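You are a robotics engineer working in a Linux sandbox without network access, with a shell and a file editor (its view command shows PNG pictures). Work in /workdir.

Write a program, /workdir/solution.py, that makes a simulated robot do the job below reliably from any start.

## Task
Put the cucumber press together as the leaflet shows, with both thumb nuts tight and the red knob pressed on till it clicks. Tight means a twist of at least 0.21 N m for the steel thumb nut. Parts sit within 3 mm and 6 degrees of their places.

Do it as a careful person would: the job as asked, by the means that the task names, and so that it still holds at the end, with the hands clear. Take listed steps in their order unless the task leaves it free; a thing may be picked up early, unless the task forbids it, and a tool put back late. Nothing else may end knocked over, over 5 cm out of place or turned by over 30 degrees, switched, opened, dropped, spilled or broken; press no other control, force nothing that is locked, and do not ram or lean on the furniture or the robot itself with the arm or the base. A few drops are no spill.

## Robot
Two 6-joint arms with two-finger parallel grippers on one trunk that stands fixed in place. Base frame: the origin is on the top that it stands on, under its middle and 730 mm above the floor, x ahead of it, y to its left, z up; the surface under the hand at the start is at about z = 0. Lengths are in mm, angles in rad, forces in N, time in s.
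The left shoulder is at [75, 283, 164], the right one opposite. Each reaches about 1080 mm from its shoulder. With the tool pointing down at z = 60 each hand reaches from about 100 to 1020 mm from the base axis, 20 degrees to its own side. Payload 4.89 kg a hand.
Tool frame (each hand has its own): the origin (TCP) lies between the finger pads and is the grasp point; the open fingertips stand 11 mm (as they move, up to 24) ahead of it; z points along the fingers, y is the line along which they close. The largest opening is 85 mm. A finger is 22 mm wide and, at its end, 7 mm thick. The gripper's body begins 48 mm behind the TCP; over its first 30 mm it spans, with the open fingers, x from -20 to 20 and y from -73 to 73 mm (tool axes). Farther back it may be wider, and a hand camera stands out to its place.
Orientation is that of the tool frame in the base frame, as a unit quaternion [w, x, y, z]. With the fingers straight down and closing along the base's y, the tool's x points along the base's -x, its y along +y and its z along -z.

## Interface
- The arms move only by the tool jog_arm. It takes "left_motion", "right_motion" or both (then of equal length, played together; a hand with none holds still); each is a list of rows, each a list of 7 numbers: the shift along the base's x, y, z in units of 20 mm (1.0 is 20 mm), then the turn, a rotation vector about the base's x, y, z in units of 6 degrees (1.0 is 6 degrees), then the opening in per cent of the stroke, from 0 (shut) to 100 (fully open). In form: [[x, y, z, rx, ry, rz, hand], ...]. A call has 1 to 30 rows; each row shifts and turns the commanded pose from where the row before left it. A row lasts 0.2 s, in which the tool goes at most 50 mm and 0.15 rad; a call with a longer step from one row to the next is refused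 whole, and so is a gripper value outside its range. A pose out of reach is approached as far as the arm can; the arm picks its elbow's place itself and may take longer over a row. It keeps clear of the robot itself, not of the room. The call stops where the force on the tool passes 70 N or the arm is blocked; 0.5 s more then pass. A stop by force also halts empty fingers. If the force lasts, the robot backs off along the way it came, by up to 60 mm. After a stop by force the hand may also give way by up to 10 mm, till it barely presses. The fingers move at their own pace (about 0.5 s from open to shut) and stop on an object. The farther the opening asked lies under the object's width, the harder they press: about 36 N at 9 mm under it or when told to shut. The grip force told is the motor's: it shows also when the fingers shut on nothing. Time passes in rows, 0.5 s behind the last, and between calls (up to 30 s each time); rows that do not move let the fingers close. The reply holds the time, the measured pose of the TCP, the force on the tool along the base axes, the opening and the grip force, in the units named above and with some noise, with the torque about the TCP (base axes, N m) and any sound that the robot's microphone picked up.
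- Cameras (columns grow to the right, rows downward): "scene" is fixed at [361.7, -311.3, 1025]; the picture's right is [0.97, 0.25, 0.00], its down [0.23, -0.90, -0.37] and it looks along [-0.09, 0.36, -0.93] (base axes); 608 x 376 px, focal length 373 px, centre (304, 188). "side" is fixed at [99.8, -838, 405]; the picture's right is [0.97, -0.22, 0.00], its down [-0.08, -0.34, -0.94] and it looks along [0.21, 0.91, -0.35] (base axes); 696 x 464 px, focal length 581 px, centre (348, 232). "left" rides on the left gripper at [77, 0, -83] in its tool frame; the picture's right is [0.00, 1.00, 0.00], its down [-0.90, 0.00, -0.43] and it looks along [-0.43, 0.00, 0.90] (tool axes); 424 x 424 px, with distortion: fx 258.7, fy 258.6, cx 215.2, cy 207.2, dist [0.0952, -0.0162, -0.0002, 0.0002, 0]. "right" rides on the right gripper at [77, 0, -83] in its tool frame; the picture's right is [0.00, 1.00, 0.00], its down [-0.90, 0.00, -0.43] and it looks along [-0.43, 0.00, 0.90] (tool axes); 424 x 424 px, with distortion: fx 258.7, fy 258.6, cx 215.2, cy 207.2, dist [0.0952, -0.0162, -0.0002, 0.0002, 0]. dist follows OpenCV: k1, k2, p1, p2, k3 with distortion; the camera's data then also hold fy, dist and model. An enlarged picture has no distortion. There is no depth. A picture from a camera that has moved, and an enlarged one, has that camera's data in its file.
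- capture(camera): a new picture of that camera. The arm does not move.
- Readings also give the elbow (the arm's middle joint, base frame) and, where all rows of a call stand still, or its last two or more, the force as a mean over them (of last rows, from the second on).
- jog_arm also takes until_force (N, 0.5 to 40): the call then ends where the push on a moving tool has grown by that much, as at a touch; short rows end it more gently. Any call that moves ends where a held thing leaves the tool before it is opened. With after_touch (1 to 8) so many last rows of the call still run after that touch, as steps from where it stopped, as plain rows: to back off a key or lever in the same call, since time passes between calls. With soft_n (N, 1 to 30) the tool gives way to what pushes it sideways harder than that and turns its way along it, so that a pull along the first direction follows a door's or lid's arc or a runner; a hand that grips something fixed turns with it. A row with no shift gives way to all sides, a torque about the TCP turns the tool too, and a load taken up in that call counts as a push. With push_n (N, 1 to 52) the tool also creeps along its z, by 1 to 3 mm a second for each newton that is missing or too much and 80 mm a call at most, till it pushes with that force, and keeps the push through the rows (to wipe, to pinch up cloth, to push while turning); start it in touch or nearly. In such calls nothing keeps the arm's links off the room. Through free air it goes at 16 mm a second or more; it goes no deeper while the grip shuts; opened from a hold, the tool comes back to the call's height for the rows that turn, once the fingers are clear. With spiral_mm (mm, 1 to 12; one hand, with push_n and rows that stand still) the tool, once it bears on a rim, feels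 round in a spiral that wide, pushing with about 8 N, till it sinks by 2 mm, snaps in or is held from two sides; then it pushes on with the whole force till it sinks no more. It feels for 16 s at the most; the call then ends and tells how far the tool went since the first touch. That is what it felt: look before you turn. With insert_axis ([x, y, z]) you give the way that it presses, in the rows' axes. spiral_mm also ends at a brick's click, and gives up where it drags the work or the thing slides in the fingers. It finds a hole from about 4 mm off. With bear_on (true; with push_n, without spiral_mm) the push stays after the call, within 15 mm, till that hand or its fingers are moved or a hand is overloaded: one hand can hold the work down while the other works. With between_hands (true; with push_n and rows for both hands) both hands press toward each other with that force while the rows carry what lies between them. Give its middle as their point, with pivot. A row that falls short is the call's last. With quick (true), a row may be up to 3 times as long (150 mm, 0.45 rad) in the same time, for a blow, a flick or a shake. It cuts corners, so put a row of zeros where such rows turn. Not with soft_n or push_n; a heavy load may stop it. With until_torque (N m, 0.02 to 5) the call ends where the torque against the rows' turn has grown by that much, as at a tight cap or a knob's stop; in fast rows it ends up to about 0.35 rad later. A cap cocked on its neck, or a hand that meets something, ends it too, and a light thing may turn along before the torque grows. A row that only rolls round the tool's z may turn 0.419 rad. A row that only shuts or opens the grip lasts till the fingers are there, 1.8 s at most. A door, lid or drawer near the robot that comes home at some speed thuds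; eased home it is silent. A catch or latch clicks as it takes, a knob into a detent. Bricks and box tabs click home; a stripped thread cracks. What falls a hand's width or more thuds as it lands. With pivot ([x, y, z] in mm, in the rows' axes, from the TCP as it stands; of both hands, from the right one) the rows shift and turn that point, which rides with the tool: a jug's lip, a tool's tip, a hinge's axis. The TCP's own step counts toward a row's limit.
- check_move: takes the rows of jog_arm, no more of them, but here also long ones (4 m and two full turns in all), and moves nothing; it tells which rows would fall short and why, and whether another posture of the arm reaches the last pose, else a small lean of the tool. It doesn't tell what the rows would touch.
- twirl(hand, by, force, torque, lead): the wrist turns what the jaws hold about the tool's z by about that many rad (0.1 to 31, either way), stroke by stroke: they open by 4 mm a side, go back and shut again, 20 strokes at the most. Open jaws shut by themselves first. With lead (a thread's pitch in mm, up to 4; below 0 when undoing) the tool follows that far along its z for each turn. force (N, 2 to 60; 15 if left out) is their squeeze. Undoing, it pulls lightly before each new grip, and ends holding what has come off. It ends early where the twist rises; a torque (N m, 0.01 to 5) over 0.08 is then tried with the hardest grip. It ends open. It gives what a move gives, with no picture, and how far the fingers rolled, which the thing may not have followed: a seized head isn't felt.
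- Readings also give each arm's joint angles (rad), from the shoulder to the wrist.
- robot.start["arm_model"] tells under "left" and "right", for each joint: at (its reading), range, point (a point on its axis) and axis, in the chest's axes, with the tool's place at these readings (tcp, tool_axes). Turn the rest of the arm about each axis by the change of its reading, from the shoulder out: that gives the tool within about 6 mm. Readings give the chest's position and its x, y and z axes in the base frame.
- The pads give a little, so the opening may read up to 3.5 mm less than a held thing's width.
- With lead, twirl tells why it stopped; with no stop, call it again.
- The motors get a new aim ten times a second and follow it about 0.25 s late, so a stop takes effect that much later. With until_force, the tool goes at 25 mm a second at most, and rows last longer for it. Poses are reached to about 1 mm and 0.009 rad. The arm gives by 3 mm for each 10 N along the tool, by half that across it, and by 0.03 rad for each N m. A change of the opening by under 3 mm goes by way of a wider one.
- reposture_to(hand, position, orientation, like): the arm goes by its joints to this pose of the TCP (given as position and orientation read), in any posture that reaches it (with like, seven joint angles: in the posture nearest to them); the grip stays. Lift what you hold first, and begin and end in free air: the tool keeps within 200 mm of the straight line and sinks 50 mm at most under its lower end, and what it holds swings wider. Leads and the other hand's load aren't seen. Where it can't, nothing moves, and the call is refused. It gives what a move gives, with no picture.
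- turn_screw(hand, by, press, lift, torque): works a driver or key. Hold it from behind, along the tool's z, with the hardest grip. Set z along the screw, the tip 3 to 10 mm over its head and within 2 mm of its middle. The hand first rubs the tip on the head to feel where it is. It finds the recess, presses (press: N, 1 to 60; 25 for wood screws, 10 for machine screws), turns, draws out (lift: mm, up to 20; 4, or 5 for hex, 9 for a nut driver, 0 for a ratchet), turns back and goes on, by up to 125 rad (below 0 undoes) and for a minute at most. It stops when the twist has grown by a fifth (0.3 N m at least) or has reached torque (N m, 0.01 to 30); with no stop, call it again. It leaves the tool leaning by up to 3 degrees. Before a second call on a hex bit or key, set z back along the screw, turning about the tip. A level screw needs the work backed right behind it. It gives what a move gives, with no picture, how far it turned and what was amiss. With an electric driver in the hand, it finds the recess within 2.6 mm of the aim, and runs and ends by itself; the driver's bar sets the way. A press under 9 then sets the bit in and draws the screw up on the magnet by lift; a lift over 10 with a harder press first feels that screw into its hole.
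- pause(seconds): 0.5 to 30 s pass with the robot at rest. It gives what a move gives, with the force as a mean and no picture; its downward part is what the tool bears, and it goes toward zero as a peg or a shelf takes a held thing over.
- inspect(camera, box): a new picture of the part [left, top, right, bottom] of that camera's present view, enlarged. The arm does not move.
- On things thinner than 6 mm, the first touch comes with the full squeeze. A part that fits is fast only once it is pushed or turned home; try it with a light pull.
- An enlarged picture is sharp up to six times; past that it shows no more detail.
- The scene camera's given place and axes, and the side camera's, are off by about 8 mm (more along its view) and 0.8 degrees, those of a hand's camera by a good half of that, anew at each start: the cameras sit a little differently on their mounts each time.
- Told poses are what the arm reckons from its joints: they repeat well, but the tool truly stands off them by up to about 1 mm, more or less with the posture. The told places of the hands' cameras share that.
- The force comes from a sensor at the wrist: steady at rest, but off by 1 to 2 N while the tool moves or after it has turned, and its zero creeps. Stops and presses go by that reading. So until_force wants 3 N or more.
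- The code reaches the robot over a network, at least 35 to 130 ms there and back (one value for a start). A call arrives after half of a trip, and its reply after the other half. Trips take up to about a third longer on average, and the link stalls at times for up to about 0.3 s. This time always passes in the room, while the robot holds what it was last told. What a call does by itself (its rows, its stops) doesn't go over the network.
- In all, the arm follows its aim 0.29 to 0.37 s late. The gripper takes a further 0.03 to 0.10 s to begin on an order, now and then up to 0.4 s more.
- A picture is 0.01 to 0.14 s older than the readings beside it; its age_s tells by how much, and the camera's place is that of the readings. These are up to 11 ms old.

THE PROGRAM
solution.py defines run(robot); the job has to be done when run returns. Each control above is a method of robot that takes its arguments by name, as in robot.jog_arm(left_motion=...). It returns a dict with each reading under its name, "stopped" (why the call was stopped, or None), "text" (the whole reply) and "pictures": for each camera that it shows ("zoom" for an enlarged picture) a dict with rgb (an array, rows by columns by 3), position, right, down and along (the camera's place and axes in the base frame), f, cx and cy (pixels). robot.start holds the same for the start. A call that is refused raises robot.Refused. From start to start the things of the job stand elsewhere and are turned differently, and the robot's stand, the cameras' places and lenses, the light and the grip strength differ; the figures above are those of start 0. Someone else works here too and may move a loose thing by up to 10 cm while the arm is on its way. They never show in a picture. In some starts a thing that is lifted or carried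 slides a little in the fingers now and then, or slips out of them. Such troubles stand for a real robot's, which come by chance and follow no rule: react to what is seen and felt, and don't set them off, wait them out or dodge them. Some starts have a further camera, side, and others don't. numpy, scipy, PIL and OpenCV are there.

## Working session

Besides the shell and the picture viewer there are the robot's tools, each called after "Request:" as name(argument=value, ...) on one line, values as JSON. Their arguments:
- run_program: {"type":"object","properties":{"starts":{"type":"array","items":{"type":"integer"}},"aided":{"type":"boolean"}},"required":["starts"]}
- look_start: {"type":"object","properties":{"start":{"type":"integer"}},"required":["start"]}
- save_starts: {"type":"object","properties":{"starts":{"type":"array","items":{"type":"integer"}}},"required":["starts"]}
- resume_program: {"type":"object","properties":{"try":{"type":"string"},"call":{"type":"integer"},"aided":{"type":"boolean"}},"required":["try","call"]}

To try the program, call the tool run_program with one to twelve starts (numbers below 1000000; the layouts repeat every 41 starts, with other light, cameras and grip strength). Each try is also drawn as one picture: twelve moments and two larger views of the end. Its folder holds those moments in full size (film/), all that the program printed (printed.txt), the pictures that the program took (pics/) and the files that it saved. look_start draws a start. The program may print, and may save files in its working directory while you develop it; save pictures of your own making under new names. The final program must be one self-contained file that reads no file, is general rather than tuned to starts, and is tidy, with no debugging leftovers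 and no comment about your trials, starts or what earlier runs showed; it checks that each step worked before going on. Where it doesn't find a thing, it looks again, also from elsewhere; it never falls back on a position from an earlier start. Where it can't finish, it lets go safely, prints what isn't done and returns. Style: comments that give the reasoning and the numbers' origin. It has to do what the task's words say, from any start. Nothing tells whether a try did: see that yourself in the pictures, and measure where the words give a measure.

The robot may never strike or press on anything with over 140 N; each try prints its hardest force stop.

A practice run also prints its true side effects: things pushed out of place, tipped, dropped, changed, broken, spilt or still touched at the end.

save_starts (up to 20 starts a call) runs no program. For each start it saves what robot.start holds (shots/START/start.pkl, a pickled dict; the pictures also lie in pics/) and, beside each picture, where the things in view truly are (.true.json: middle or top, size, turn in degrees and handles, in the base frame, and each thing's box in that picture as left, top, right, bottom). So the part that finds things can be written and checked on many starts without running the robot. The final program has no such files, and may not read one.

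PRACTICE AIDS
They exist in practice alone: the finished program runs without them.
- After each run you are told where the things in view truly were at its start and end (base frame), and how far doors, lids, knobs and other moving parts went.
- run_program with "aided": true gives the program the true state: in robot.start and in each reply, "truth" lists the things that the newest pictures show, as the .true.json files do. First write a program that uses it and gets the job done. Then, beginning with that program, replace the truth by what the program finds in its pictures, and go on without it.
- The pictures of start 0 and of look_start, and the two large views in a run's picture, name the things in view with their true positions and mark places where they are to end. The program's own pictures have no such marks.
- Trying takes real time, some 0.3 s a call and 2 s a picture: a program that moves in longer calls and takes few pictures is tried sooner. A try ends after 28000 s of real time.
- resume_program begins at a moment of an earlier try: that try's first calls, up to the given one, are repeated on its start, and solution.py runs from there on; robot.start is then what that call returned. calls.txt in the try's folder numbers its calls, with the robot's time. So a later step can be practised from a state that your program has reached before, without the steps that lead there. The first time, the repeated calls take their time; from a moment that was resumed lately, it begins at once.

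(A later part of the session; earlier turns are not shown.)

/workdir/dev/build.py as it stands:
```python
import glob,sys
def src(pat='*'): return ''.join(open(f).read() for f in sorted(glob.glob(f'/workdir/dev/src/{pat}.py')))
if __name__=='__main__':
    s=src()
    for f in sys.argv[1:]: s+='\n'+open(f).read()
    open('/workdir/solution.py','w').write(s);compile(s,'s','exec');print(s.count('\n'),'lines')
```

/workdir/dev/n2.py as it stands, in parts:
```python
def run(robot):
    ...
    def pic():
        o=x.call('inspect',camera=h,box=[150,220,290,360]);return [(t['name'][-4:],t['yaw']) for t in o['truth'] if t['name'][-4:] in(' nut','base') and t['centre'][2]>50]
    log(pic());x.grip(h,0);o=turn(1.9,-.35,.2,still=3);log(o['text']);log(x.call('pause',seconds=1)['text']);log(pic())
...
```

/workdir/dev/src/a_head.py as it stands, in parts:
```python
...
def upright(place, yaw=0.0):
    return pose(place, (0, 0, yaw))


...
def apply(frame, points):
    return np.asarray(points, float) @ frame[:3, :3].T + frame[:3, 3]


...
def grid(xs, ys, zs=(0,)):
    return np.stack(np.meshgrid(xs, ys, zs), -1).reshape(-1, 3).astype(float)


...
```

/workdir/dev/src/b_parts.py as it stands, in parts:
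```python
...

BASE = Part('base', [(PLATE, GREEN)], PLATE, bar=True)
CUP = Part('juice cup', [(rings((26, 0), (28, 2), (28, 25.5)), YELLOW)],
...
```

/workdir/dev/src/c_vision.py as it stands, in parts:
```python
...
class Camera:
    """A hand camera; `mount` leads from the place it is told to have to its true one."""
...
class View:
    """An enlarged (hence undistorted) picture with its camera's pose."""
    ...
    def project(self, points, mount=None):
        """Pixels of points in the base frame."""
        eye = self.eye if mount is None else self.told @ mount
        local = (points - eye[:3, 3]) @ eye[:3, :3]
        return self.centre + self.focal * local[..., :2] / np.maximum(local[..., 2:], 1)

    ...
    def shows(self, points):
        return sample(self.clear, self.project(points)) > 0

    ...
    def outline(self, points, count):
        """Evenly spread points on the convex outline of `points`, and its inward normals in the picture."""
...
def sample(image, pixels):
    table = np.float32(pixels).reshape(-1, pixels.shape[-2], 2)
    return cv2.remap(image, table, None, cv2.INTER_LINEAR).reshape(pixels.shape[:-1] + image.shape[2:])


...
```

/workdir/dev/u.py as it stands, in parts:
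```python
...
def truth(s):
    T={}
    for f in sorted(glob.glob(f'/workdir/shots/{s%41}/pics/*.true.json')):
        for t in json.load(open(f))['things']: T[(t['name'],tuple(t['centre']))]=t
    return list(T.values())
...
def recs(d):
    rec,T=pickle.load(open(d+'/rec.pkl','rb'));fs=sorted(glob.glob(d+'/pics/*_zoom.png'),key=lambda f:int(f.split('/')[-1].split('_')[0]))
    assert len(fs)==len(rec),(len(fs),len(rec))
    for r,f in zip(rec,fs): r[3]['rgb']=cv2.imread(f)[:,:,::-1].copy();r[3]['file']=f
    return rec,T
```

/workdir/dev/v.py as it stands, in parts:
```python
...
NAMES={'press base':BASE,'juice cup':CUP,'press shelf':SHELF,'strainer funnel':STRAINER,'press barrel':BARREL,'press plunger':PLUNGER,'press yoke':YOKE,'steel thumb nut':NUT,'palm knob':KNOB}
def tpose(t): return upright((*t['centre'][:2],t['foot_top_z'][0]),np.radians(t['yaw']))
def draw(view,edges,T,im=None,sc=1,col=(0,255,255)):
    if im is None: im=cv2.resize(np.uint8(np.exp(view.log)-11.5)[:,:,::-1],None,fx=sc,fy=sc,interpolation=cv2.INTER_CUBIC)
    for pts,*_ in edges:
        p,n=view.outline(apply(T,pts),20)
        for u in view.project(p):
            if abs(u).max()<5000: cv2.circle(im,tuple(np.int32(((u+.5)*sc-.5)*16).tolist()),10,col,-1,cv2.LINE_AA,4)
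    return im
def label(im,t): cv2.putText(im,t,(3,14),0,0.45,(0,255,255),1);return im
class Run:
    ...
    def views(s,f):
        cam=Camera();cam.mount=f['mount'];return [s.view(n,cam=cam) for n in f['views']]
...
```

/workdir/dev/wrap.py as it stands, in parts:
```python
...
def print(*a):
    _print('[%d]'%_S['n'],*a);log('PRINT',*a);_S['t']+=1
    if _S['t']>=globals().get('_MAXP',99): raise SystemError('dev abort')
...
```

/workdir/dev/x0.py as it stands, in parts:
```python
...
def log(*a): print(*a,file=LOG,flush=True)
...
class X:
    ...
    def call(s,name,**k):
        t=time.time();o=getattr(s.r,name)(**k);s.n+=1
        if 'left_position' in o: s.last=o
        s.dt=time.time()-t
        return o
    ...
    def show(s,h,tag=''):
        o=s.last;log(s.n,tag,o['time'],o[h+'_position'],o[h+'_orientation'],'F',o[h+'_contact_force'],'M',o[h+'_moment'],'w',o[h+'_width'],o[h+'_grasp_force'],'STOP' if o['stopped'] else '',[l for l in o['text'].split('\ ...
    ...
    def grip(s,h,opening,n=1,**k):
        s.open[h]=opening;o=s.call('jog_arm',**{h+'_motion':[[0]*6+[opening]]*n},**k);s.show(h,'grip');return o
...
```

Request:
resume_program(try="014_start3", call=320, aided=true)

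```text
start 3: the program ran to its end; ended at 636 s after 203 calls; force stops 0; side effects: cp nut1 is still touched; picture: runs/016_start3/film.png
truly, at the start (base frame, mm): press base middle [252.0, 1.0, 76.0], turned 68.0 degrees; juice cup middle [81.0, 157.0, 13.0], turned -33.0 degrees; press shelf middle [376.0, 270.0, 15.0], turned -17.0 degrees; strainer funnel middle [416.0, 72.0, 16.0], turned -96.0 degrees; press barrel middle [407.0, -146.0, 30.0], turned 136.0 degrees; press plunger middle [136.0, -182.0, 47.0], turned 71.0 degrees; press yoke middle [401.0, 349.0, 17.0], turned -17.0 degrees; steel thumb nut middle [423.0, -60.0, 8.0], turned 128.0 degrees; steel thumb nut middle [332.0, -345.0, 8.0], turned -119.0 degrees; palm knob middle [482.0, -304.0, 13.0], turned 56.0 degrees; cucumber press leaflet middle [605.0, -26.0, 133.0], turned -87.0 degrees; bar rest middle [387.0, 306.0, 6.0], turned -17.0 degrees; strainer rest middle [365.0, 170.0, 9.0], turned -90.0 degrees; cell cap middle [465.0, -465.0, 13.0], turned -90.0 degrees; cell cap middle [390.0, -465.0, 13.0], turned -90.0 degrees
truly, at the end (base frame, mm): press base middle [252.0, 1.0, 76.0], turned 68.0 degrees; juice cup middle [252.0, 1.0, 25.0], turned 174.0 degrees; press shelf middle [252.0, 2.0, 55.0], turned -112.0 degrees; strainer funnel middle [251.0, 2.0, 58.0], turned -128.0 degrees; press barrel middle [252.0, 3.0, 98.0], turned 163.0 degrees; press plunger middle [252.0, 2.0, 121.0], turned -1.0 degrees; press yoke middle [252.0, 2.0, 134.0], turned 68.0 degrees; steel thumb nut middle [423.0, -60.0, 8.0], turned 128.0 degrees; steel thumb nut middle [230.0, -55.0, 147.0], turned -123.0 degrees; palm knob middle [482.0, -304.0, 13.0], turned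 56.0 degrees; strainer rest middle [365.0, 170.0, 9.0], turned -90.0 degrees; cucumber press leaflet middle [605.0, -26.0, 133.0], turned -87.0 degrees; bar rest middle [387.0, 306.0, 6.0], turned -17.0 degrees; round cell middle [320.0, -465.0, 25.0], turned -90.0 degrees
```

```bash
cd /workdir && grep -v '^left\|^chest' runs/016_start3/log.txt | sed "s/('base', //; s/(' nut', //" | cut -c1-130
```

```text
[68.0), -23.0)]
2 grip 415.1 [229.6, -54.8, 163.5] [-0.002, 0.985, -0.172, 0.002] F [3.7, 1.5, -1.6] M [-0.31, 0.71, -0.16] w 30.0 23.9  []
time: 418.4
right_position: [229.5, -54.7, 163.1]
right_orientation: [0.0, -0.433, 0.901, -0.003]
right_contact_force: [0.9, 0.6, -0.5]
right_mean force: [0.97, 0.57, -0.37]
right_moment: [-0.1, 0.17, -0.07]
right_width: 30.0
right_grasp_force: 24.1
right_joint angles: [0.801, -0.161, 0.0, 2.203, 2.04, 1.576, -0.094]
right_elbow: [7.9, -463.9, 583.9]
right joints allow a turn about the tool's z of: [3.142, -2.967]
time: 419.9
right_position: [229.5, -54.7, 163.1]
right_orientation: [0.0, -0.433, 0.901, -0.003]
right_contact_force: [1.0, 0.5, -0.6]
right_mean force: [0.92, 0.44, -0.43]
right_moment: [-0.09, 0.19, -0.07]
right_width: 30.0
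right_grasp_force: 24.0
right_joint angles: [0.801, -0.161, 0.0, 2.203, 2.04, 1.576, -0.094]
right_elbow: [7.9, -463.9, 583.9]
[68.0), -132.0)]
-0.06 -0.01 -0.01 [0.9, 0.4, -0.2] 30.0 [68.0), -134.0)]
-0.02 -0.01 -0.01 [0.7, 0.1, 0.0] 30.0 [68.0), -136.0)]
0.01 -0.02 -0.02 [0.7, 0.2, -0.1] 30.0 [68.0), -138.0)]
0.04 0.0 0.0 [0.7, 0.3, 0.0] 30.0 [68.0), -140.0)]
0.08 -0.01 -0.01 [0.8, 0.4, -0.2] 30.0 [68.0), -142.0)]
0.11 0.01 -0.01 [0.4, 0.3, -0.1] 30.0 [68.0), -144.0)]
0.15 0.01 0.01 [0.4, 0.0, 0.3] 30.0 [68.0), -146.0)]
0.18 0.01 0.01 [0.2, -0.1, 0.4] 30.0 [68.0), -148.0)]
0.22 0.02 0.01 [0.1, -0.2, 0.4] 30.0 [68.0), -150.0)]
0.26 0.03 0.02 [0.1, -0.1, 0.3] 30.0 [68.0), -152.0)]
0.29 0.04 0.04 [-0.2, -0.1, 0.3] 30.0 [68.0), -154.0)]
0.32 0.04 0.04 [-0.1, 0.0, 0.3] 30.0 [68.0), -156.0)]
0.36 0.05 0.04 [0.0, -0.2, -0.2] 30.0 [68.0), -158.0)]
0.39 0.08 0.06 [0.2, 0.0, 0.5] 30.0 [68.0), -160.0)]
0.42 0.06 0.09 [-0.6, -0.2, 0.9] 30.0 [68.0), -162.0)]
0.46 0.08 0.1 [0.1, 0.5, 0.2] 30.0 [68.0), -163.0)]
0.49 0.08 0.09 [-0.1, 0.8, 0.4] 30.0 [68.0), -163.0)]
0.53 0.07 0.02 [-0.3, -0.3, 0.7] 30.0 [68.0), -163.0)]
0.56 0.09 0.08 [-0.4, 0.0, 0.3] 30.0 [68.0), -163.0)]
0.60 0.08 0.06 [-0.5, 0.8, 0.4] 29.7 [68.0), -164.0)]
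0.63 0.04 0.0 [-0.5, 0.5, 0.4] 29.7 [68.0), -164.0)]
0.67 0.05 0.01 [-1.0, 0.0, 0.5] 29.7 [68.0), -164.0)]
0.70 -0.05 -0.05 [-1.2, -1.6, 1.8] 29.1 [68.0), -163.0)]
0.74 0.18 0.09 [-1.3, -1.0, 1.3] 29.1 [68.0), -164.0)]
0.77 0.09 0.05 [-2.3, -0.7, 0.7] 28.8 [68.0), -164.0)]
0.81 0.18 0.06 [-2.4, -2.1, 2.6] 28.8 [68.0), -165.0)]
0.84 0.22 0.08 [-2.3, -2.1, 2.8] 28.8 [68.0), -166.0)]
0.88 0.19 0.18 [-0.2, 1.3, 0.8] 29.1 [68.0), -168.0)]
0.91 0.36 0.19 [-2.2, -1.2, 0.8] 29.1 [68.0), -169.0)]
0.94 0.35 0.21 [-2.5, -1.4, 0.8] 29.1 [68.0), -170.0)]
0.98 0.22 0.15 [-0.5, 0.1, 0.7] 29.7 [68.0), -170.0)]
1.02 0.25 0.2 [-1.1, 0.7, 1.0] 29.7 [68.0), -171.0)]
1.05 0.25 0.16 [-4.9, 2.5, 1.1] 29.7 [68.0), -171.0)]
1.09 0.29 0.21 [-1.4, -0.6, 1.0] 29.7 [68.0), -171.0)]
108 grip 532.9 [229.3, -54.6, 163.2] [-0.002, 0.15, 0.989, 0.0] F [-1.6, -0.9, 1.2] M [0.14, -0.32, 0.08] w 38.7 0.0  []
109 grip 534.1 [229.3, -54.6, 163.2] [-0.002, 0.15, 0.989, 0.0] F [-1.8, -0.9, 1.0] M [0.14, -0.36, 0.08] w 38.7 0.0  []
110 grip 535.2 [229.3, -54.6, 163.4] [-0.002, 0.15, 0.989, 0.0] F [-1.1, 0.2, 1.0] M [0.01, -0.31, 0.09] w 29.7 23.7  []
1.06 0.03 0.08 [-0.8, 0.4, 0.8] 29.7 [68.0), -171.0)]
1.03 0.04 0.12 [-2.3, -1.2, 1.8] 29.7 [68.0), -171.0)]
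0.99 0.07 0.16 [-0.2, 1.0, 0.9] 29.1 [68.0), -171.0)]
0.96 0.06 0.08 [-2.3, -1.6, 2.2] 29.1 [68.0), -171.0)]
0.92 0.0 0.1 [-0.3, 0.8, 1.0] 28.8 [68.0), -171.0)]
0.89 0.01 0.03 [-1.7, -0.8, 2.2] 28.8 [68.0), -170.0)]
0.85 -0.2 -0.07 [-1.1, -0.9, 0.7] 29.1 [68.0), -170.0)]
0.82 -0.03 -0.1 [-1.3, -1.4, 1.1] 29.1 [68.0), -168.0)]
0.78 -0.11 0.02 [-0.3, 1.1, 0.8] 29.1 [68.0), -166.0)]
0.75 -0.08 -0.05 [-1.3, -1.1, 1.0] 29.1 [68.0), -164.0)]
0.71 0.03 -0.02 [-0.7, -0.4, 1.0] 29.1 [68.0), -162.0)]
0.68 -0.04 0.02 [-0.4, 1.0, 0.6] 29.1 [68.0), -160.0)]
0.64 -0.04 -0.02 [-0.3, -0.7, 0.9] 29.1 [68.0), -158.0)]
0.61 0.02 -0.02 [-0.6, -0.7, 1.0] 29.1 [68.0), -156.0)]
0.57 0.0 0.05 [-0.6, -0.3, 0.4] 29.1 [68.0), -154.0)]
0.53 -0.02 0.0 [-0.8, -0.3, 0.3] 29.1 [68.0), -152.0)]
0.50 -0.05 0.0 [-0.2, 0.5, 0.2] 29.1 [68.0), -150.0)]
0.46 0.03 -0.02 [0.1, -0.3, 0.7] 29.1 [68.0), -148.0)]
0.43 0.02 0.03 [-0.1, 0.6, 0.7] 29.1 [68.0), -146.0)]
0.39 0.03 0.03 [-0.3, 0.5, 1.0] 29.1 [68.0), -144.0)]
0.36 -0.03 0.01 [0.3, -0.3, 0.7] 29.1 [68.0), -142.0)]
0.33 -0.03 0.01 [0.3, 0.9, 0.5] 29.1 [68.0), -140.0)]
0.29 -0.02 -0.03 [-0.1, 0.2, 0.4] 29.1 [68.0), -138.0)]
0.26 -0.03 0.0 [0.1, 0.0, 0.5] 29.1 [68.0), -136.0)]
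0.22 -0.03 -0.03 [0.4, 0.3, 0.3] 29.1 [68.0), -134.0)]
0.18 -0.05 -0.06 [0.1, -0.1, 0.5] 29.1 [68.0), -131.0)]
0.15 0.0 0.0 [0.1, -0.3, 1.0] 29.1 [68.0), -129.0)]
0.11 -0.06 -0.02 [0.4, 0.4, 0.3] 29.1 [68.0), -127.0)]
0.08 -0.04 -0.04 [0.6, 0.5, 0.0] 29.1 [68.0), -125.0)]
0.04 -0.04 -0.04 [0.5, 0.4, 0.1] 29.1 [68.0), -123.0)]
201 grip 633.5 [229.6, -54.9, 163.2] [-0.002, -0.369, 0.929, -0.003] F [0.6, 0.4, 0.0] M [-0.09, 0.11, -0.01] w 38.1 0.1  []
202 grip 634.7 [229.6, -54.9, 163.2] [-0.002, -0.369, 0.929, -0.003] F [0.7, 0.5, 0.1] M [-0.1, 0.12, -0.02] w 38.1 0.1  []
203 grip 635.7 [229.5, -55.0, 163.4] [-0.002, -0.369, 0.929, -0.003] F [0.2, -0.1, 0.9] M [-0.07, 0.18, -0.02] w 29.1 24.1  []
```

```bash
cd /workdir && cat > dev/n2.py <<'E'
def run(robot):
    x=X(robot);h='right';x.open[h]=45
    def turn(a,dz=0,step=.4,still=0,**k):
        n=int(np.ceil(abs(a)/step-1e-9));return x.call('jog_arm',right_motion=[[0,0,dz/n/20,0,0,-np.degrees(a)/n/6,x.open[h]]]*n+[[0]*6+[x.open[h]]]*still,**k)
    def pic():
        o=x.call('inspect',camera=h,box=[150,220,290,360]);return [t['yaw'] for t in o['truth'] if t['name'][-4:] in(' nut','base') and t['centre'][2]>50]
    def rep(tag,o): log(tag,'j6 %.3f'%o['right_joint angles'][6],'Mz',o['right_moment'][2],'w',o['right_width'],(o['stopped'] or '')[:90],[l for l in o['text'].split('\n') if 'heard' in l],pic())
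    turn(.26);x.grip(h,0);rep('go',turn(2.1,-.35,.2))
    j0=x.last['right_joint angles'][6]
    for T in (.04,.07,.1,.13,.16,.2,.24,.28,.32):
        rep('T%.2f'%T,turn(.6,step=.02,until_torque=T))
        rep('   back',turn(j0-x.last['right_joint angles'][6],step=.05))
    for step in (.02,.05,.1,.2,.4,.4):
        rep('stroke %.2f'%step,turn(.6 if step<.05 else 1.2,step=step));x.grip(h,45);turn(j0-x.last['right_joint angles'][6]);x.grip(h,0)
    for T in (.1,.15,.2,.25,.3,.35,.4,.5):
        rep('undo T%.2f'%T,turn(-.3,step=.02,until_torque=T));x.grip(h,45);x.grip(h,0)
E
cat dev/x0.py dev/n2.py > solution.py
```

```text
(no output)
```

Request:
resume_program(try="014_start3", call=320, aided=true)

```text
start 3: the program ran to its end; ended at 558 s after 102 calls; force stops 0; side effects: cp nut1 is still touched; picture: runs/017_start3/film.png
truly, at the start (base frame, mm): press base middle [252.0, 1.0, 76.0], turned 68.0 degrees; juice cup middle [81.0, 157.0, 13.0], turned -33.0 degrees; press shelf middle [376.0, 270.0, 15.0], turned -17.0 degrees; strainer funnel middle [416.0, 72.0, 16.0], turned -96.0 degrees; press barrel middle [407.0, -146.0, 30.0], turned 136.0 degrees; press plunger middle [136.0, -182.0, 47.0], turned 71.0 degrees; press yoke middle [401.0, 349.0, 17.0], turned -17.0 degrees; steel thumb nut middle [423.0, -60.0, 8.0], turned 128.0 degrees; steel thumb nut middle [332.0, -345.0, 8.0], turned -119.0 degrees; palm knob middle [482.0, -304.0, 13.0], turned 56.0 degrees; cucumber press leaflet middle [605.0, -26.0, 133.0], turned -87.0 degrees; bar rest middle [387.0, 306.0, 6.0], turned -17.0 degrees; strainer rest middle [365.0, 170.0, 9.0], turned -90.0 degrees; cell cap middle [465.0, -465.0, 13.0], turned -90.0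 degrees; cell cap middle [390.0, -465.0, 13.0], turned -90.0 degrees
truly, at the end (base frame, mm): press base middle [251.0, 0.0, 76.0], turned 68.0 degrees; juice cup middle [251.0, 0.0, 25.0], turned 174.0 degrees; press shelf middle [251.0, 1.0, 55.0], turned -112.0 degrees; strainer funnel middle [251.0, 2.0, 58.0], turned -129.0 degrees; press barrel middle [251.0, 2.0, 98.0], turned 163.0 degrees; press plunger middle [251.0, 1.0, 121.0], turned -1.0 degrees; press yoke middle [251.0, 1.0, 134.0], turned 68.0 degrees; steel thumb nut middle [423.0, -60.0, 8.0], turned 128.0 degrees; steel thumb nut middle [229.0, -56.0, 147.0], turned -101.0 degrees; palm knob middle [482.0, -304.0, 13.0], turned 56.0 degrees; strainer rest middle [365.0, 170.0, 9.0], turned -90.0 degrees; cucumber press leaflet middle [605.0, -26.0, 133.0], turned -87.0 degrees; bar rest middle [387.0, 306.0, 6.0], turned -17.0 degrees; round cell middle [320.0, -465.0, 25.0], turned -90.0 degrees
```

```bash
cd /workdir && grep -v 'grip' runs/017_start3/log.txt | sed 's/stopped in row/row/; s/(right hand): //' | cut -c1-150
```

```text
go j6 0.363 Mz 0.04 w 29.1  [] [68.0, -143.0]
T0.04 j6 0.372 Mz 0.0 w 29.1 row 3 the torque grew by the amount asked; the commanded pose is  [] [68.0, -144.0]
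   back j6 0.363 Mz -0.03 w 29.1  [] [68.0, -143.0]
T0.07 j6 0.398 Mz -0.05 w 29.1 row 3 the torque grew by the amount asked; the commanded pose is  [] [68.0, -145.0]
   back j6 0.361 Mz -0.05 w 29.1  [] [68.0, -143.0]
T0.10 j6 0.487 Mz -0.03 w 29.1 row 8 the torque grew by the amount asked; the commanded pose is  [] [68.0, -150.0]
   back j6 0.361 Mz -0.04 w 29.1  [] [68.0, -143.0]
T0.13 j6 0.569 Mz 0.01 w 29.1 row 12 the torque grew by the amount asked; the commanded pose is [] [68.0, -155.0]
   back j6 0.361 Mz -0.05 w 29.1  [] [68.0, -143.0]
T0.16 j6 0.628 Mz -0.08 w 29.1 row 14 the torque grew by the amount asked; the commanded pose is [] [68.0, -158.0]
   back j6 0.360 Mz 0.04 w 29.1  [] [68.0, -142.0]
T0.20 j6 0.723 Mz -0.11 w 28.8 row 19 the torque grew by the amount asked; the commanded pose is [] [68.0, -162.0]
   back j6 0.361 Mz -0.04 w 28.8  [] [68.0, -141.0]
T0.24 j6 0.714 Mz -0.02 w 28.8 row 19 the torque grew by the amount asked; the commanded pose is [] [68.0, -161.0]
   back j6 0.360 Mz -0.02 w 28.8  [] [68.0, -141.0]
T0.28 j6 0.747 Mz -0.05 w 28.8 row 20 the torque grew by the amount asked; the commanded pose is [] [68.0, -163.0]
   back j6 0.363 Mz -0.01 w 28.8  [] [68.0, -141.0]
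T0.32 j6 0.799 Mz -0.17 w 28.8 row 23 the torque grew by the amount asked; the commanded pose is [] [68.0, -165.0]
   back j6 0.361 Mz -0.05 w 28.8  [] [68.0, -140.0]
stroke 0.02 j6 0.951 Mz 0.37 w 29.1  [] [68.0, -169.0]
stroke 0.05 j6 1.552 Mz 0.35 w 29.7  [] [68.0, -170.0]
stroke 0.10 j6 1.555 Mz 0.35 w 29.7  [] [68.0, -171.0]
stroke 0.20 j6 1.553 Mz 0.38 w 29.7  [] [68.0, -171.0]
stroke 0.40 j6 1.552 Mz 0.35 w 29.7  [] [68.0, -171.0]
stroke 0.40 j6 1.559 Mz 0.34 w 29.7  [] [68.0, -171.0]
undo T0.10 j6 0.356 Mz 0.15 w 29.1 row 2 the torque grew by the amount asked; the commanded pose is  [] [68.0, -171.0]
undo T0.15 j6 0.351 Mz 0.17 w 29.1 row 3 the torque grew by the amount asked; the commanded pose is  [] [68.0, -171.0]
undo T0.20 j6 0.354 Mz 0.17 w 29.1 row 2 the torque grew by the amount asked; the commanded pose is  [] [68.0, -171.0]
undo T0.25 j6 0.337 Mz 0.14 w 29.1 row 3 the torque grew by the amount asked; the commanded pose is  [] [68.0, -171.0]
undo T0.30 j6 0.045 Mz -0.09 w 29.1  [] [68.0, -155.0]
undo T0.35 j6 -0.255 Mz -0.03 w 29.1  [] [68.0, -137.0]
undo T0.40 j6 -0.557 Mz -0.06 w 29.1  [] [68.0, -119.0]
undo T0.50 j6 -0.853 Mz -0.04 w 29.1  [] [68.0, -102.0]
```

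```bash
cd /workdir
grep -h -o "out of reach.\{0,200\}" runs/*/log.txt | sort | uniq -c | sort -rn | head -5 | cut -c1-300; grep -h -o "stopped[: ].\{0,160\}" runs/*/log.txt | sed -E 's/row [0-9]+/row N/; s/[0-9.]+ N/X N/' | cut -c1-170| sort | uniq -c | sort -rn | head -12; cat dev/mont.py; cat dev/u.py
```

```text
      1 out of reach, approached as far as the arm can: row 7 (row 7: the arm would meet the robot's body; short by 16.0 mm and 0.0 rad)", "right joints allow a turn about the tool's z of: [2.967, -2.967]"]
      1 out of reach, approached as far as the arm can: row 7 (row 7: the arm would meet the robot's body; short by 15.0 mm and 0.052 rad)", 'head pan, tilt: [0.599, 1.133]']
      1 out of reach, approached as far as the arm can: row 7 (row 7: the arm would meet the robot's body; short by 15.0 mm and 0.0 rad)", "right joints allow a turn about the tool's z of: [0.0, -2.967]"]
     55 stopped in row N (right hand): TOUCH
      7 stopped in row N (left hand): the arm was blocked (forearm on something outside); the commanded pose is now the measured one']
      6 stopped in row N (left hand): the force on the tool changed by as much as was asked; the commanded pose now lies on the row's line, as far along as the tool got"]
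      5 stopped in row N (right hand): the force on the tool changed by as much as was asked; the commanded pose now lies on the row's line, as far along as the tool got"]
      4 stopped in row N (right hand): the torque grew by the amount asked; the commanded pose is  [] [68.0, -171.0]
      3 stopped in row N (right hand): the held thing left the tool; the commanded pose is now the measured one']
      2 stopped: the twist at the wrist rose to the torque asked for']
      2 stopped: the twist at the wrist rose to the torque asked for
      2 stopped in row N (right hand): it sank and bears again, or is held from two sides; the commanded pose is now the measured one']
      2 stopped in row N (left hand): it sank and bears again, or is held from two sides; the commanded pose is now the measured one']
      2 stopped in row N (left hand): TOUCH
      1 stopped in row N (right hand): the torque grew by the amount asked; the commanded pose is [] [68.0, -165.0]
import pickle,numpy as np,cv2,sys
def mont(ims,cols):
    h=max(i.shape[0] for i in ims);w=max(i.shape[1] for i in ims)
    rows=(len(ims)+cols-1)//cols
    M=np.zeros((rows*h,cols*w,3),np.uint8)
    for k,i in enumerate(ims): M[k//cols*h:k//cols*h+i.shape[0],k%cols*w:k%cols*w+i.shape[1]]=i
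    return M
if __name__=='__main__':
    for a in range(0,41,12):
        ims=[]
        for s in range(a,min(a+12,44)):
            d=pickle.load(open(f'shots/{s}/start.pkl','rb'))
            i=d['pictures']['scene']['rgb'][:,:,::-1].copy();cv2.putText(i,str(s),(5,25),0,0.8,(0,255,255),2);ims.append(i)
        cv2.imwrite(f'view/sc{a}.png',mont(ims,3))
import json,numpy as np,cv2
from scipy.spatial.transform import Rotation as Rot
np.set_printoptions(precision=2,suppress=True,linewidth=200)
def load(f):
    p=json.load(open(f[:-4]+'.json'))
    for k in('position','right','down','along','dist'):
        if k in p:p[k]=np.array(p[k],float)
    p['rgb']=cv2.imread(f)[:,:,::-1].copy();return p
def ray(p,u,v):
    return p['along']+p['right']*(u-p['cx'])/p['f']+p['down']*(v-p['cy'])/p['f']
def onplane(p,u,v,P0,n):
    d=ray(p,u,v);return p['position']+d*((np.array(P0)-p['position'])@n)/(d@n)
import glob,pickle
def truth(s):
    T={}
    for f in sorted(glob.glob(f'/workdir/shots/{s%41}/pics/*.true.json')):
        for t in json.load(open(f))['things']: T[(t['name'],tuple(t['centre']))]=t
    return list(T.values())
def tri(ps,uvs):
    A=np.zeros((3,3));b=np.zeros(3)
    for p,uv in zip(ps,uvs):
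        d=ray(p,*uv);d/=np.linalg.norm(d);M=np.eye(3)-np.outer(d,d);A+=M;b+=M@p['position']
    return np.linalg.solve(A,b)
def recs(d):
    rec,T=pickle.load(open(d+'/rec.pkl','rb'));fs=sorted(glob.glob(d+'/pics/*_zoom.png'),key=lambda f:int(f.split('/')[-1].split('_')[0]))
    assert len(fs)==len(rec),(len(fs),len(rec))
    for r,f in zip(rec,fs): r[3]['rgb']=cv2.imread(f)[:,:,::-1].copy();r[3]['file']=f
    return rec,T
```

```bash
cd /workdir/dev && cat > show.py <<'E'
# show.py RUN[,RUN] who[,who] [NAME,NAME] [size] [cols]
from v import *
a=sys.argv+['']*4;size=int(a[4] or 300);ims=[]
for name in a[1].split(','):
    R=Run(name)
    for f in R.fits:
        if (f['who'] in a[2].split(',') or str(f['views'][-1]) in a[2].split(',')) and (a[3] in('','-') or f['name'] in a[3].split(',')):
            E=f.get('edges') or globals().get(f['name'],[]);E=E.edges if isinstance(E,Part) else E
            for v in R.views(f):
                sc=size/v.log.shape[0];ims.append(label(draw(v,E,f['frame'],sc=sc),'%s %s %d q%.2f'%(name[9:],f['who'],v.n,f['q'])))
cols=int(a[5] or 5);ims=[cv2.resize(i,(size,size)) for i in ims[:30]];ims+=[ims[0]*0]*(-len(ims)%cols)
cv2.imwrite('/tmp/m.png',np.vstack([np.hstack(ims[i:i+cols]) for i in range(0,len(ims),cols)]));print(len(ims))
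E
python3 show.py 013_start3 in_hand,check - 250 6
```

```text
30
```

View /tmp/m.png

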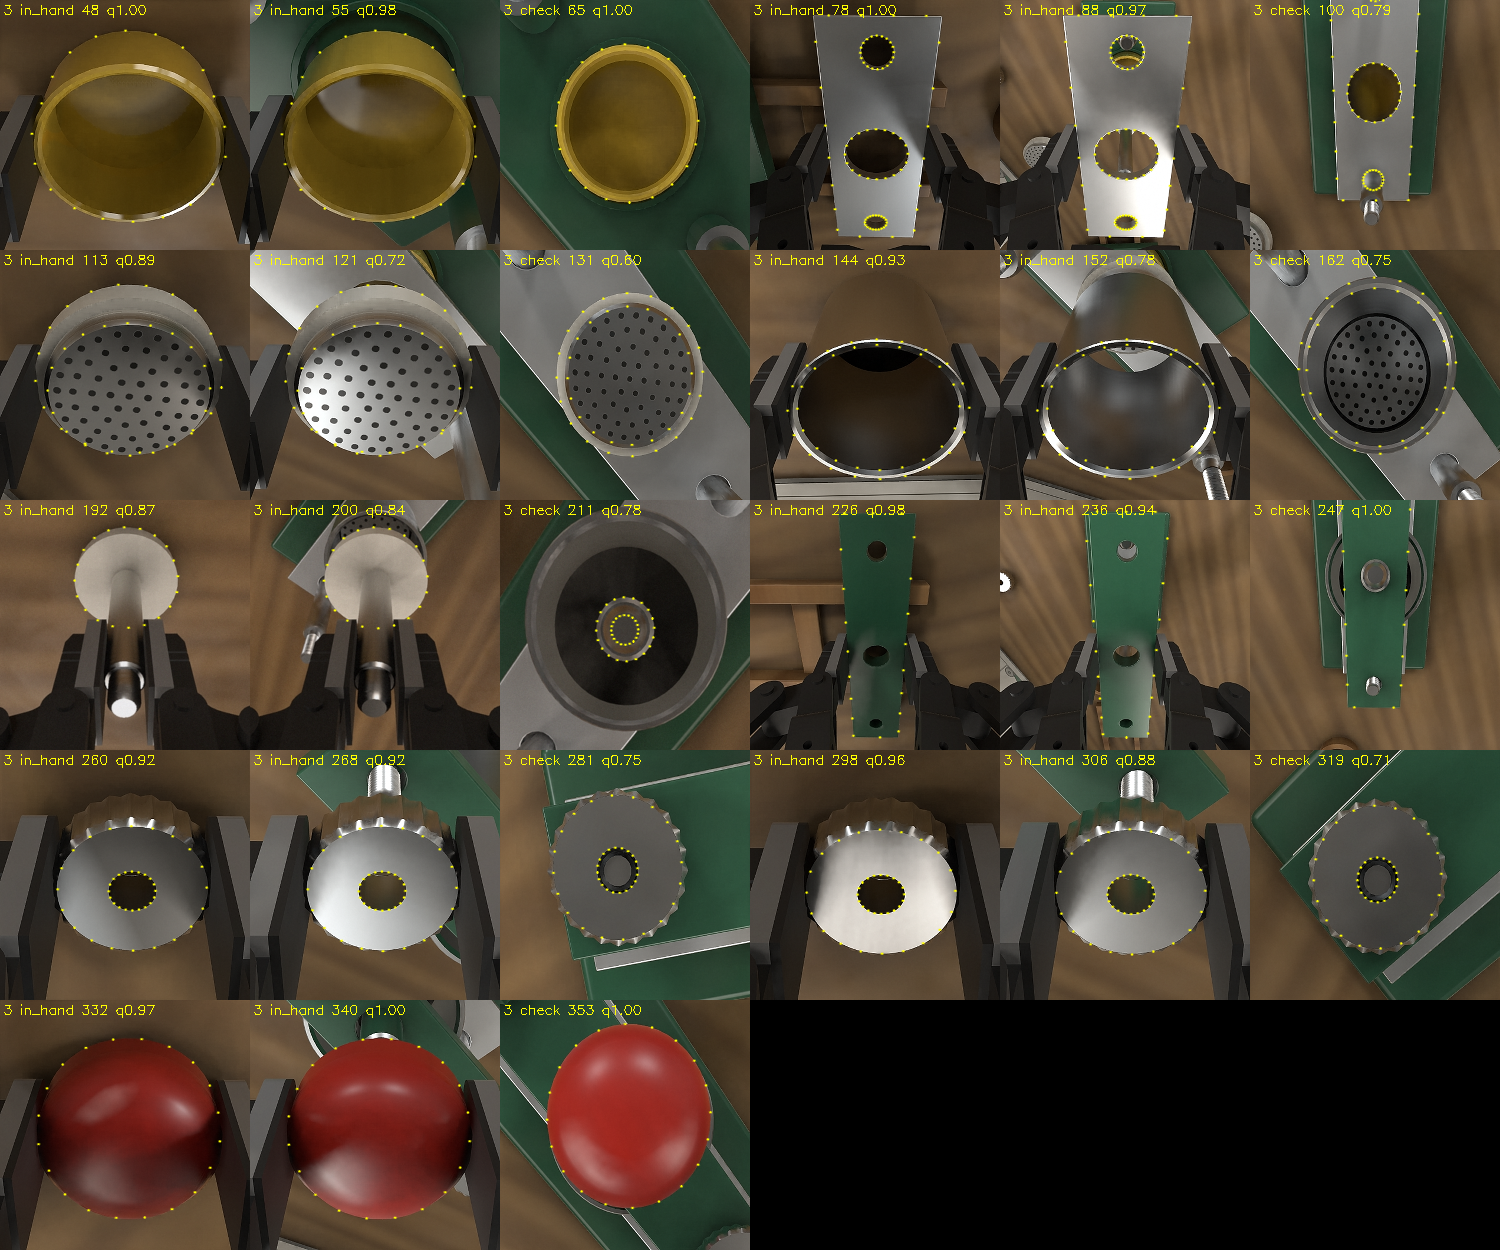

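```bash
cd /workdir/dev && cat > t7.py <<'E'
from v import *
res=[];B=[]
for s in range(41):
    T=truth(s);L=[t for t in T if 'leaflet' in t['name']][0];b=[t for t in T if t['name']=='press base'][0]
    F=upright((*L['centre'][:2],0),np.radians(L['yaw']));sz=L['size']
    u=grid(np.linspace(-210,210,43),np.linspace(0,1,30));P=apply(F,np.c_[u[:,0],(u[:,1]-.5)*sz[1],u[:,1]*265])
    H=P[P[:,2]>180][:,:2];c=np.array(b['centre'][:2]);B.append([*c,b['yaw'],norm(H-c,axis=1).min()])
    for t in T:
        if t['name'] in NAMES and t is not b:
            p=np.array(t['centre'][:2]);d=min(norm(H-(p+k*(c-p)),axis=1).min() for k in np.linspace(0,1,30));res.append((round(d-(80 if NAMES[t['name']].bar else 45)),s,t['name'],round(norm(P[:,:2]-p,axis=1).min())))
B=np.array(B);print(B.min(0),B.max(0));print(np.sort(B[:,3])[:10]);print(np.sort(B[:,2]));print(sorted(res)[:12]);print(sorted(res,key=lambda r:r[3])[:10])
E
python3 t7.py
```

```text
[ 138.  -184.  -178.   210.8] [424.    74.   178.   507.61]
[210.8  248.62 256.73 259.16 260.16 262.35 271.28 274.08 279.65 282.29]
[-178. -173. -165. -164. -162. -155. -154. -151. -140. -138. -136. -117.  -98.  -95.  -90.  -90.  -87.  -86.  -81.  -80.  -23.  -15.  -11.    2.    8.    9.   18.   68.   69.   77.   86.   87.   92.
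   92.  109.  165.  167.  169.  174.  174.  178.]
[(106, 4, 'press plunger', 117), (110, 22, 'palm knob', 70), (114, 10, 'press plunger', 79), (116, 35, 'palm knob', 128), (124, 34, 'steel thumb nut', 36), (126, 38, 'press shelf', 81), (129, 14, 'press plunger', 80), (131, 5, 'press shelf', 257), (131, 5, 'press yoke', 259), (131, 40, 'steel thumb nut', 43), (132, 24, 'press plunger', 80), (132, 26, 'press shelf', 100)]
[(124, 34, 'steel thumb nut', 36), (131, 40, 'steel thumb nut', 43), (137, 2, 'steel thumb nut', 49), (136, 40, 'strainer funnel', 49), (139, 21, 'press plunger', 51), (140, 23, 'steel thumb nut', 52), (146, 29, 'strainer funnel', 58), (147, 18, 'strainer funnel', 59), (148, 17, 'steel thumb nut', 60), (149, 35, 'juice cup', 61)]
```

```bash
cd /workdir/dev && cat t2.py; cat > t8.py <<'E'
from v import *
import collections
H=collections.defaultdict(list)
for s in (0,4,6,8,9,12,16,19):
    rec,T=recs(f'/workdir/runs/011_start{s}');cam=Camera()
    views=[View(r[3],cam) for r in rec[:6]]
    soft=views[2].log;hue=(soft[...,::2]-soft[...,1:2]).reshape(-1,2);wood=np.median(hue[(hue[:,0]>.08)&(hue[:,1]<-.2)],0);out=[]
    for t in truth(s):
        if t['name'] in NAMES:
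            p=NAMES[t['name']];hs=[]
            for v in views:
                f,q=fit([v],p.edges,tpose(t),(10,10,6,0,0,.2*p.bar),(12,6,3,1.5))
                o=v.outline(apply(f,p.edges[0][0]),40)[0];o=o.mean(0)+.7*(o-o.mean(0))
                if q>.5 and v.shows(o).all(): c=sample(v.log,v.project(o));hs.append(np.median(c[:,::2]-c[:,1:2],0))
            H[p.name]+=hs
    H['wood'].append(wood)
for k,h in H.items(): h=np.array(h);print(k,len(h),np.median(h,0),h.min(0),h.max(0))
E
python3 t8.py
```

```text
from v import *
FLAT=(10,10,0,0,0,.2)
for s in (0,4,6,8,9,12,16,19):
    rec,T=recs(f'/workdir/runs/011_start{s}');b=[t for t in T if t['name']=='press base'][0]
    T=truth(s)
    cams={}
    for h in('right','left'):
        cam=cams[h]=Camera();V=[View(r[3],cam) for r in rec if r[1]==h and r[0].startswith(('near','tile'))]
        P,q=fit(V,BASE.edges,tpose(b),(20,20,0,0,0,.2),(12,6,3,1.5),cam)
    pickle.dump({h:c.mount for h,c in cams.items()},open(f'/workdir/runs/011_start{s}/mounts.pkl','wb'))
    V=[View(r[3],cams[r[1]]) for r in rec if r[0]=='tile']
    out=[];t0=time.time()
    for n,part in NAMES.items():
        tr=[np.array(t['centre'][:2]) for t in T if t['name']==n]
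        z=12 if part in(SHELF,YOKE) else 0
        good=[0]*len(tr);bad=(0,None)
        for v in V:
            for f in spot(v,part,pose((0,0,z))):
                P,q=fit([v],part.edges,f,FLAT if part.length else FLAT[:5]+(0,))
                d=[norm(P[:2,3]-t) for t in tr]
                if min(d)<5: good[np.argmin(d)]=max(good[np.argmin(d)],q)
                elif q>bad[0]: bad=(q,P[:2,3])
        near=min(T,key=lambda t:norm(bad[1]-t['centre'][:2]))
        out.append('%s %s/%.2f%s'%(n.split()[-1],','.join('%.2f'%g for g in good),bad[0],'(%s %d)'%(near['name'].split()[-1],norm(bad[1]-near['centre'][:2])) if bad[0]>min(good)-.15 else ''))
    print(s,' | '.join(out),'%.0fs'%(time.time()-t0),flush=True)
base 14 [-0.27 -0.19] [-0.46 -0.3 ] [-0.03 -0.04]
juice cup 10 [ 0.26 -0.96] [ 0.2 -1.1] [ 0.36 -0.77]
shelf 7 [ 0.01 -0.02] [-0.02 -0.06] [0.09 0.01]
strainer 14 [ 0.05 -0.06] [-0.01 -0.17] [0.21 0.01]
barrel 26 [ 0.2  -0.24] [ 0.08 -0.35] [ 0.31 -0.08]
plunger 30 [ 0.05 -0.07] [-0.01 -0.13] [ 0.16 -0.01]
yoke 7 [-0.18 -0.26] [-0.29 -0.3 ] [ 0.01 -0.01]
thumb nut 66 [ 0.03 -0.04] [-0.05 -0.11] [0.14 0.03]
knob 33 [ 0.98 -0.12] [ 0.85 -0.21] [ 1.24 -0.05]
wood 8 [ 0.24 -0.35] [ 0.19 -0.41] [ 0.36 -0.25]
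```

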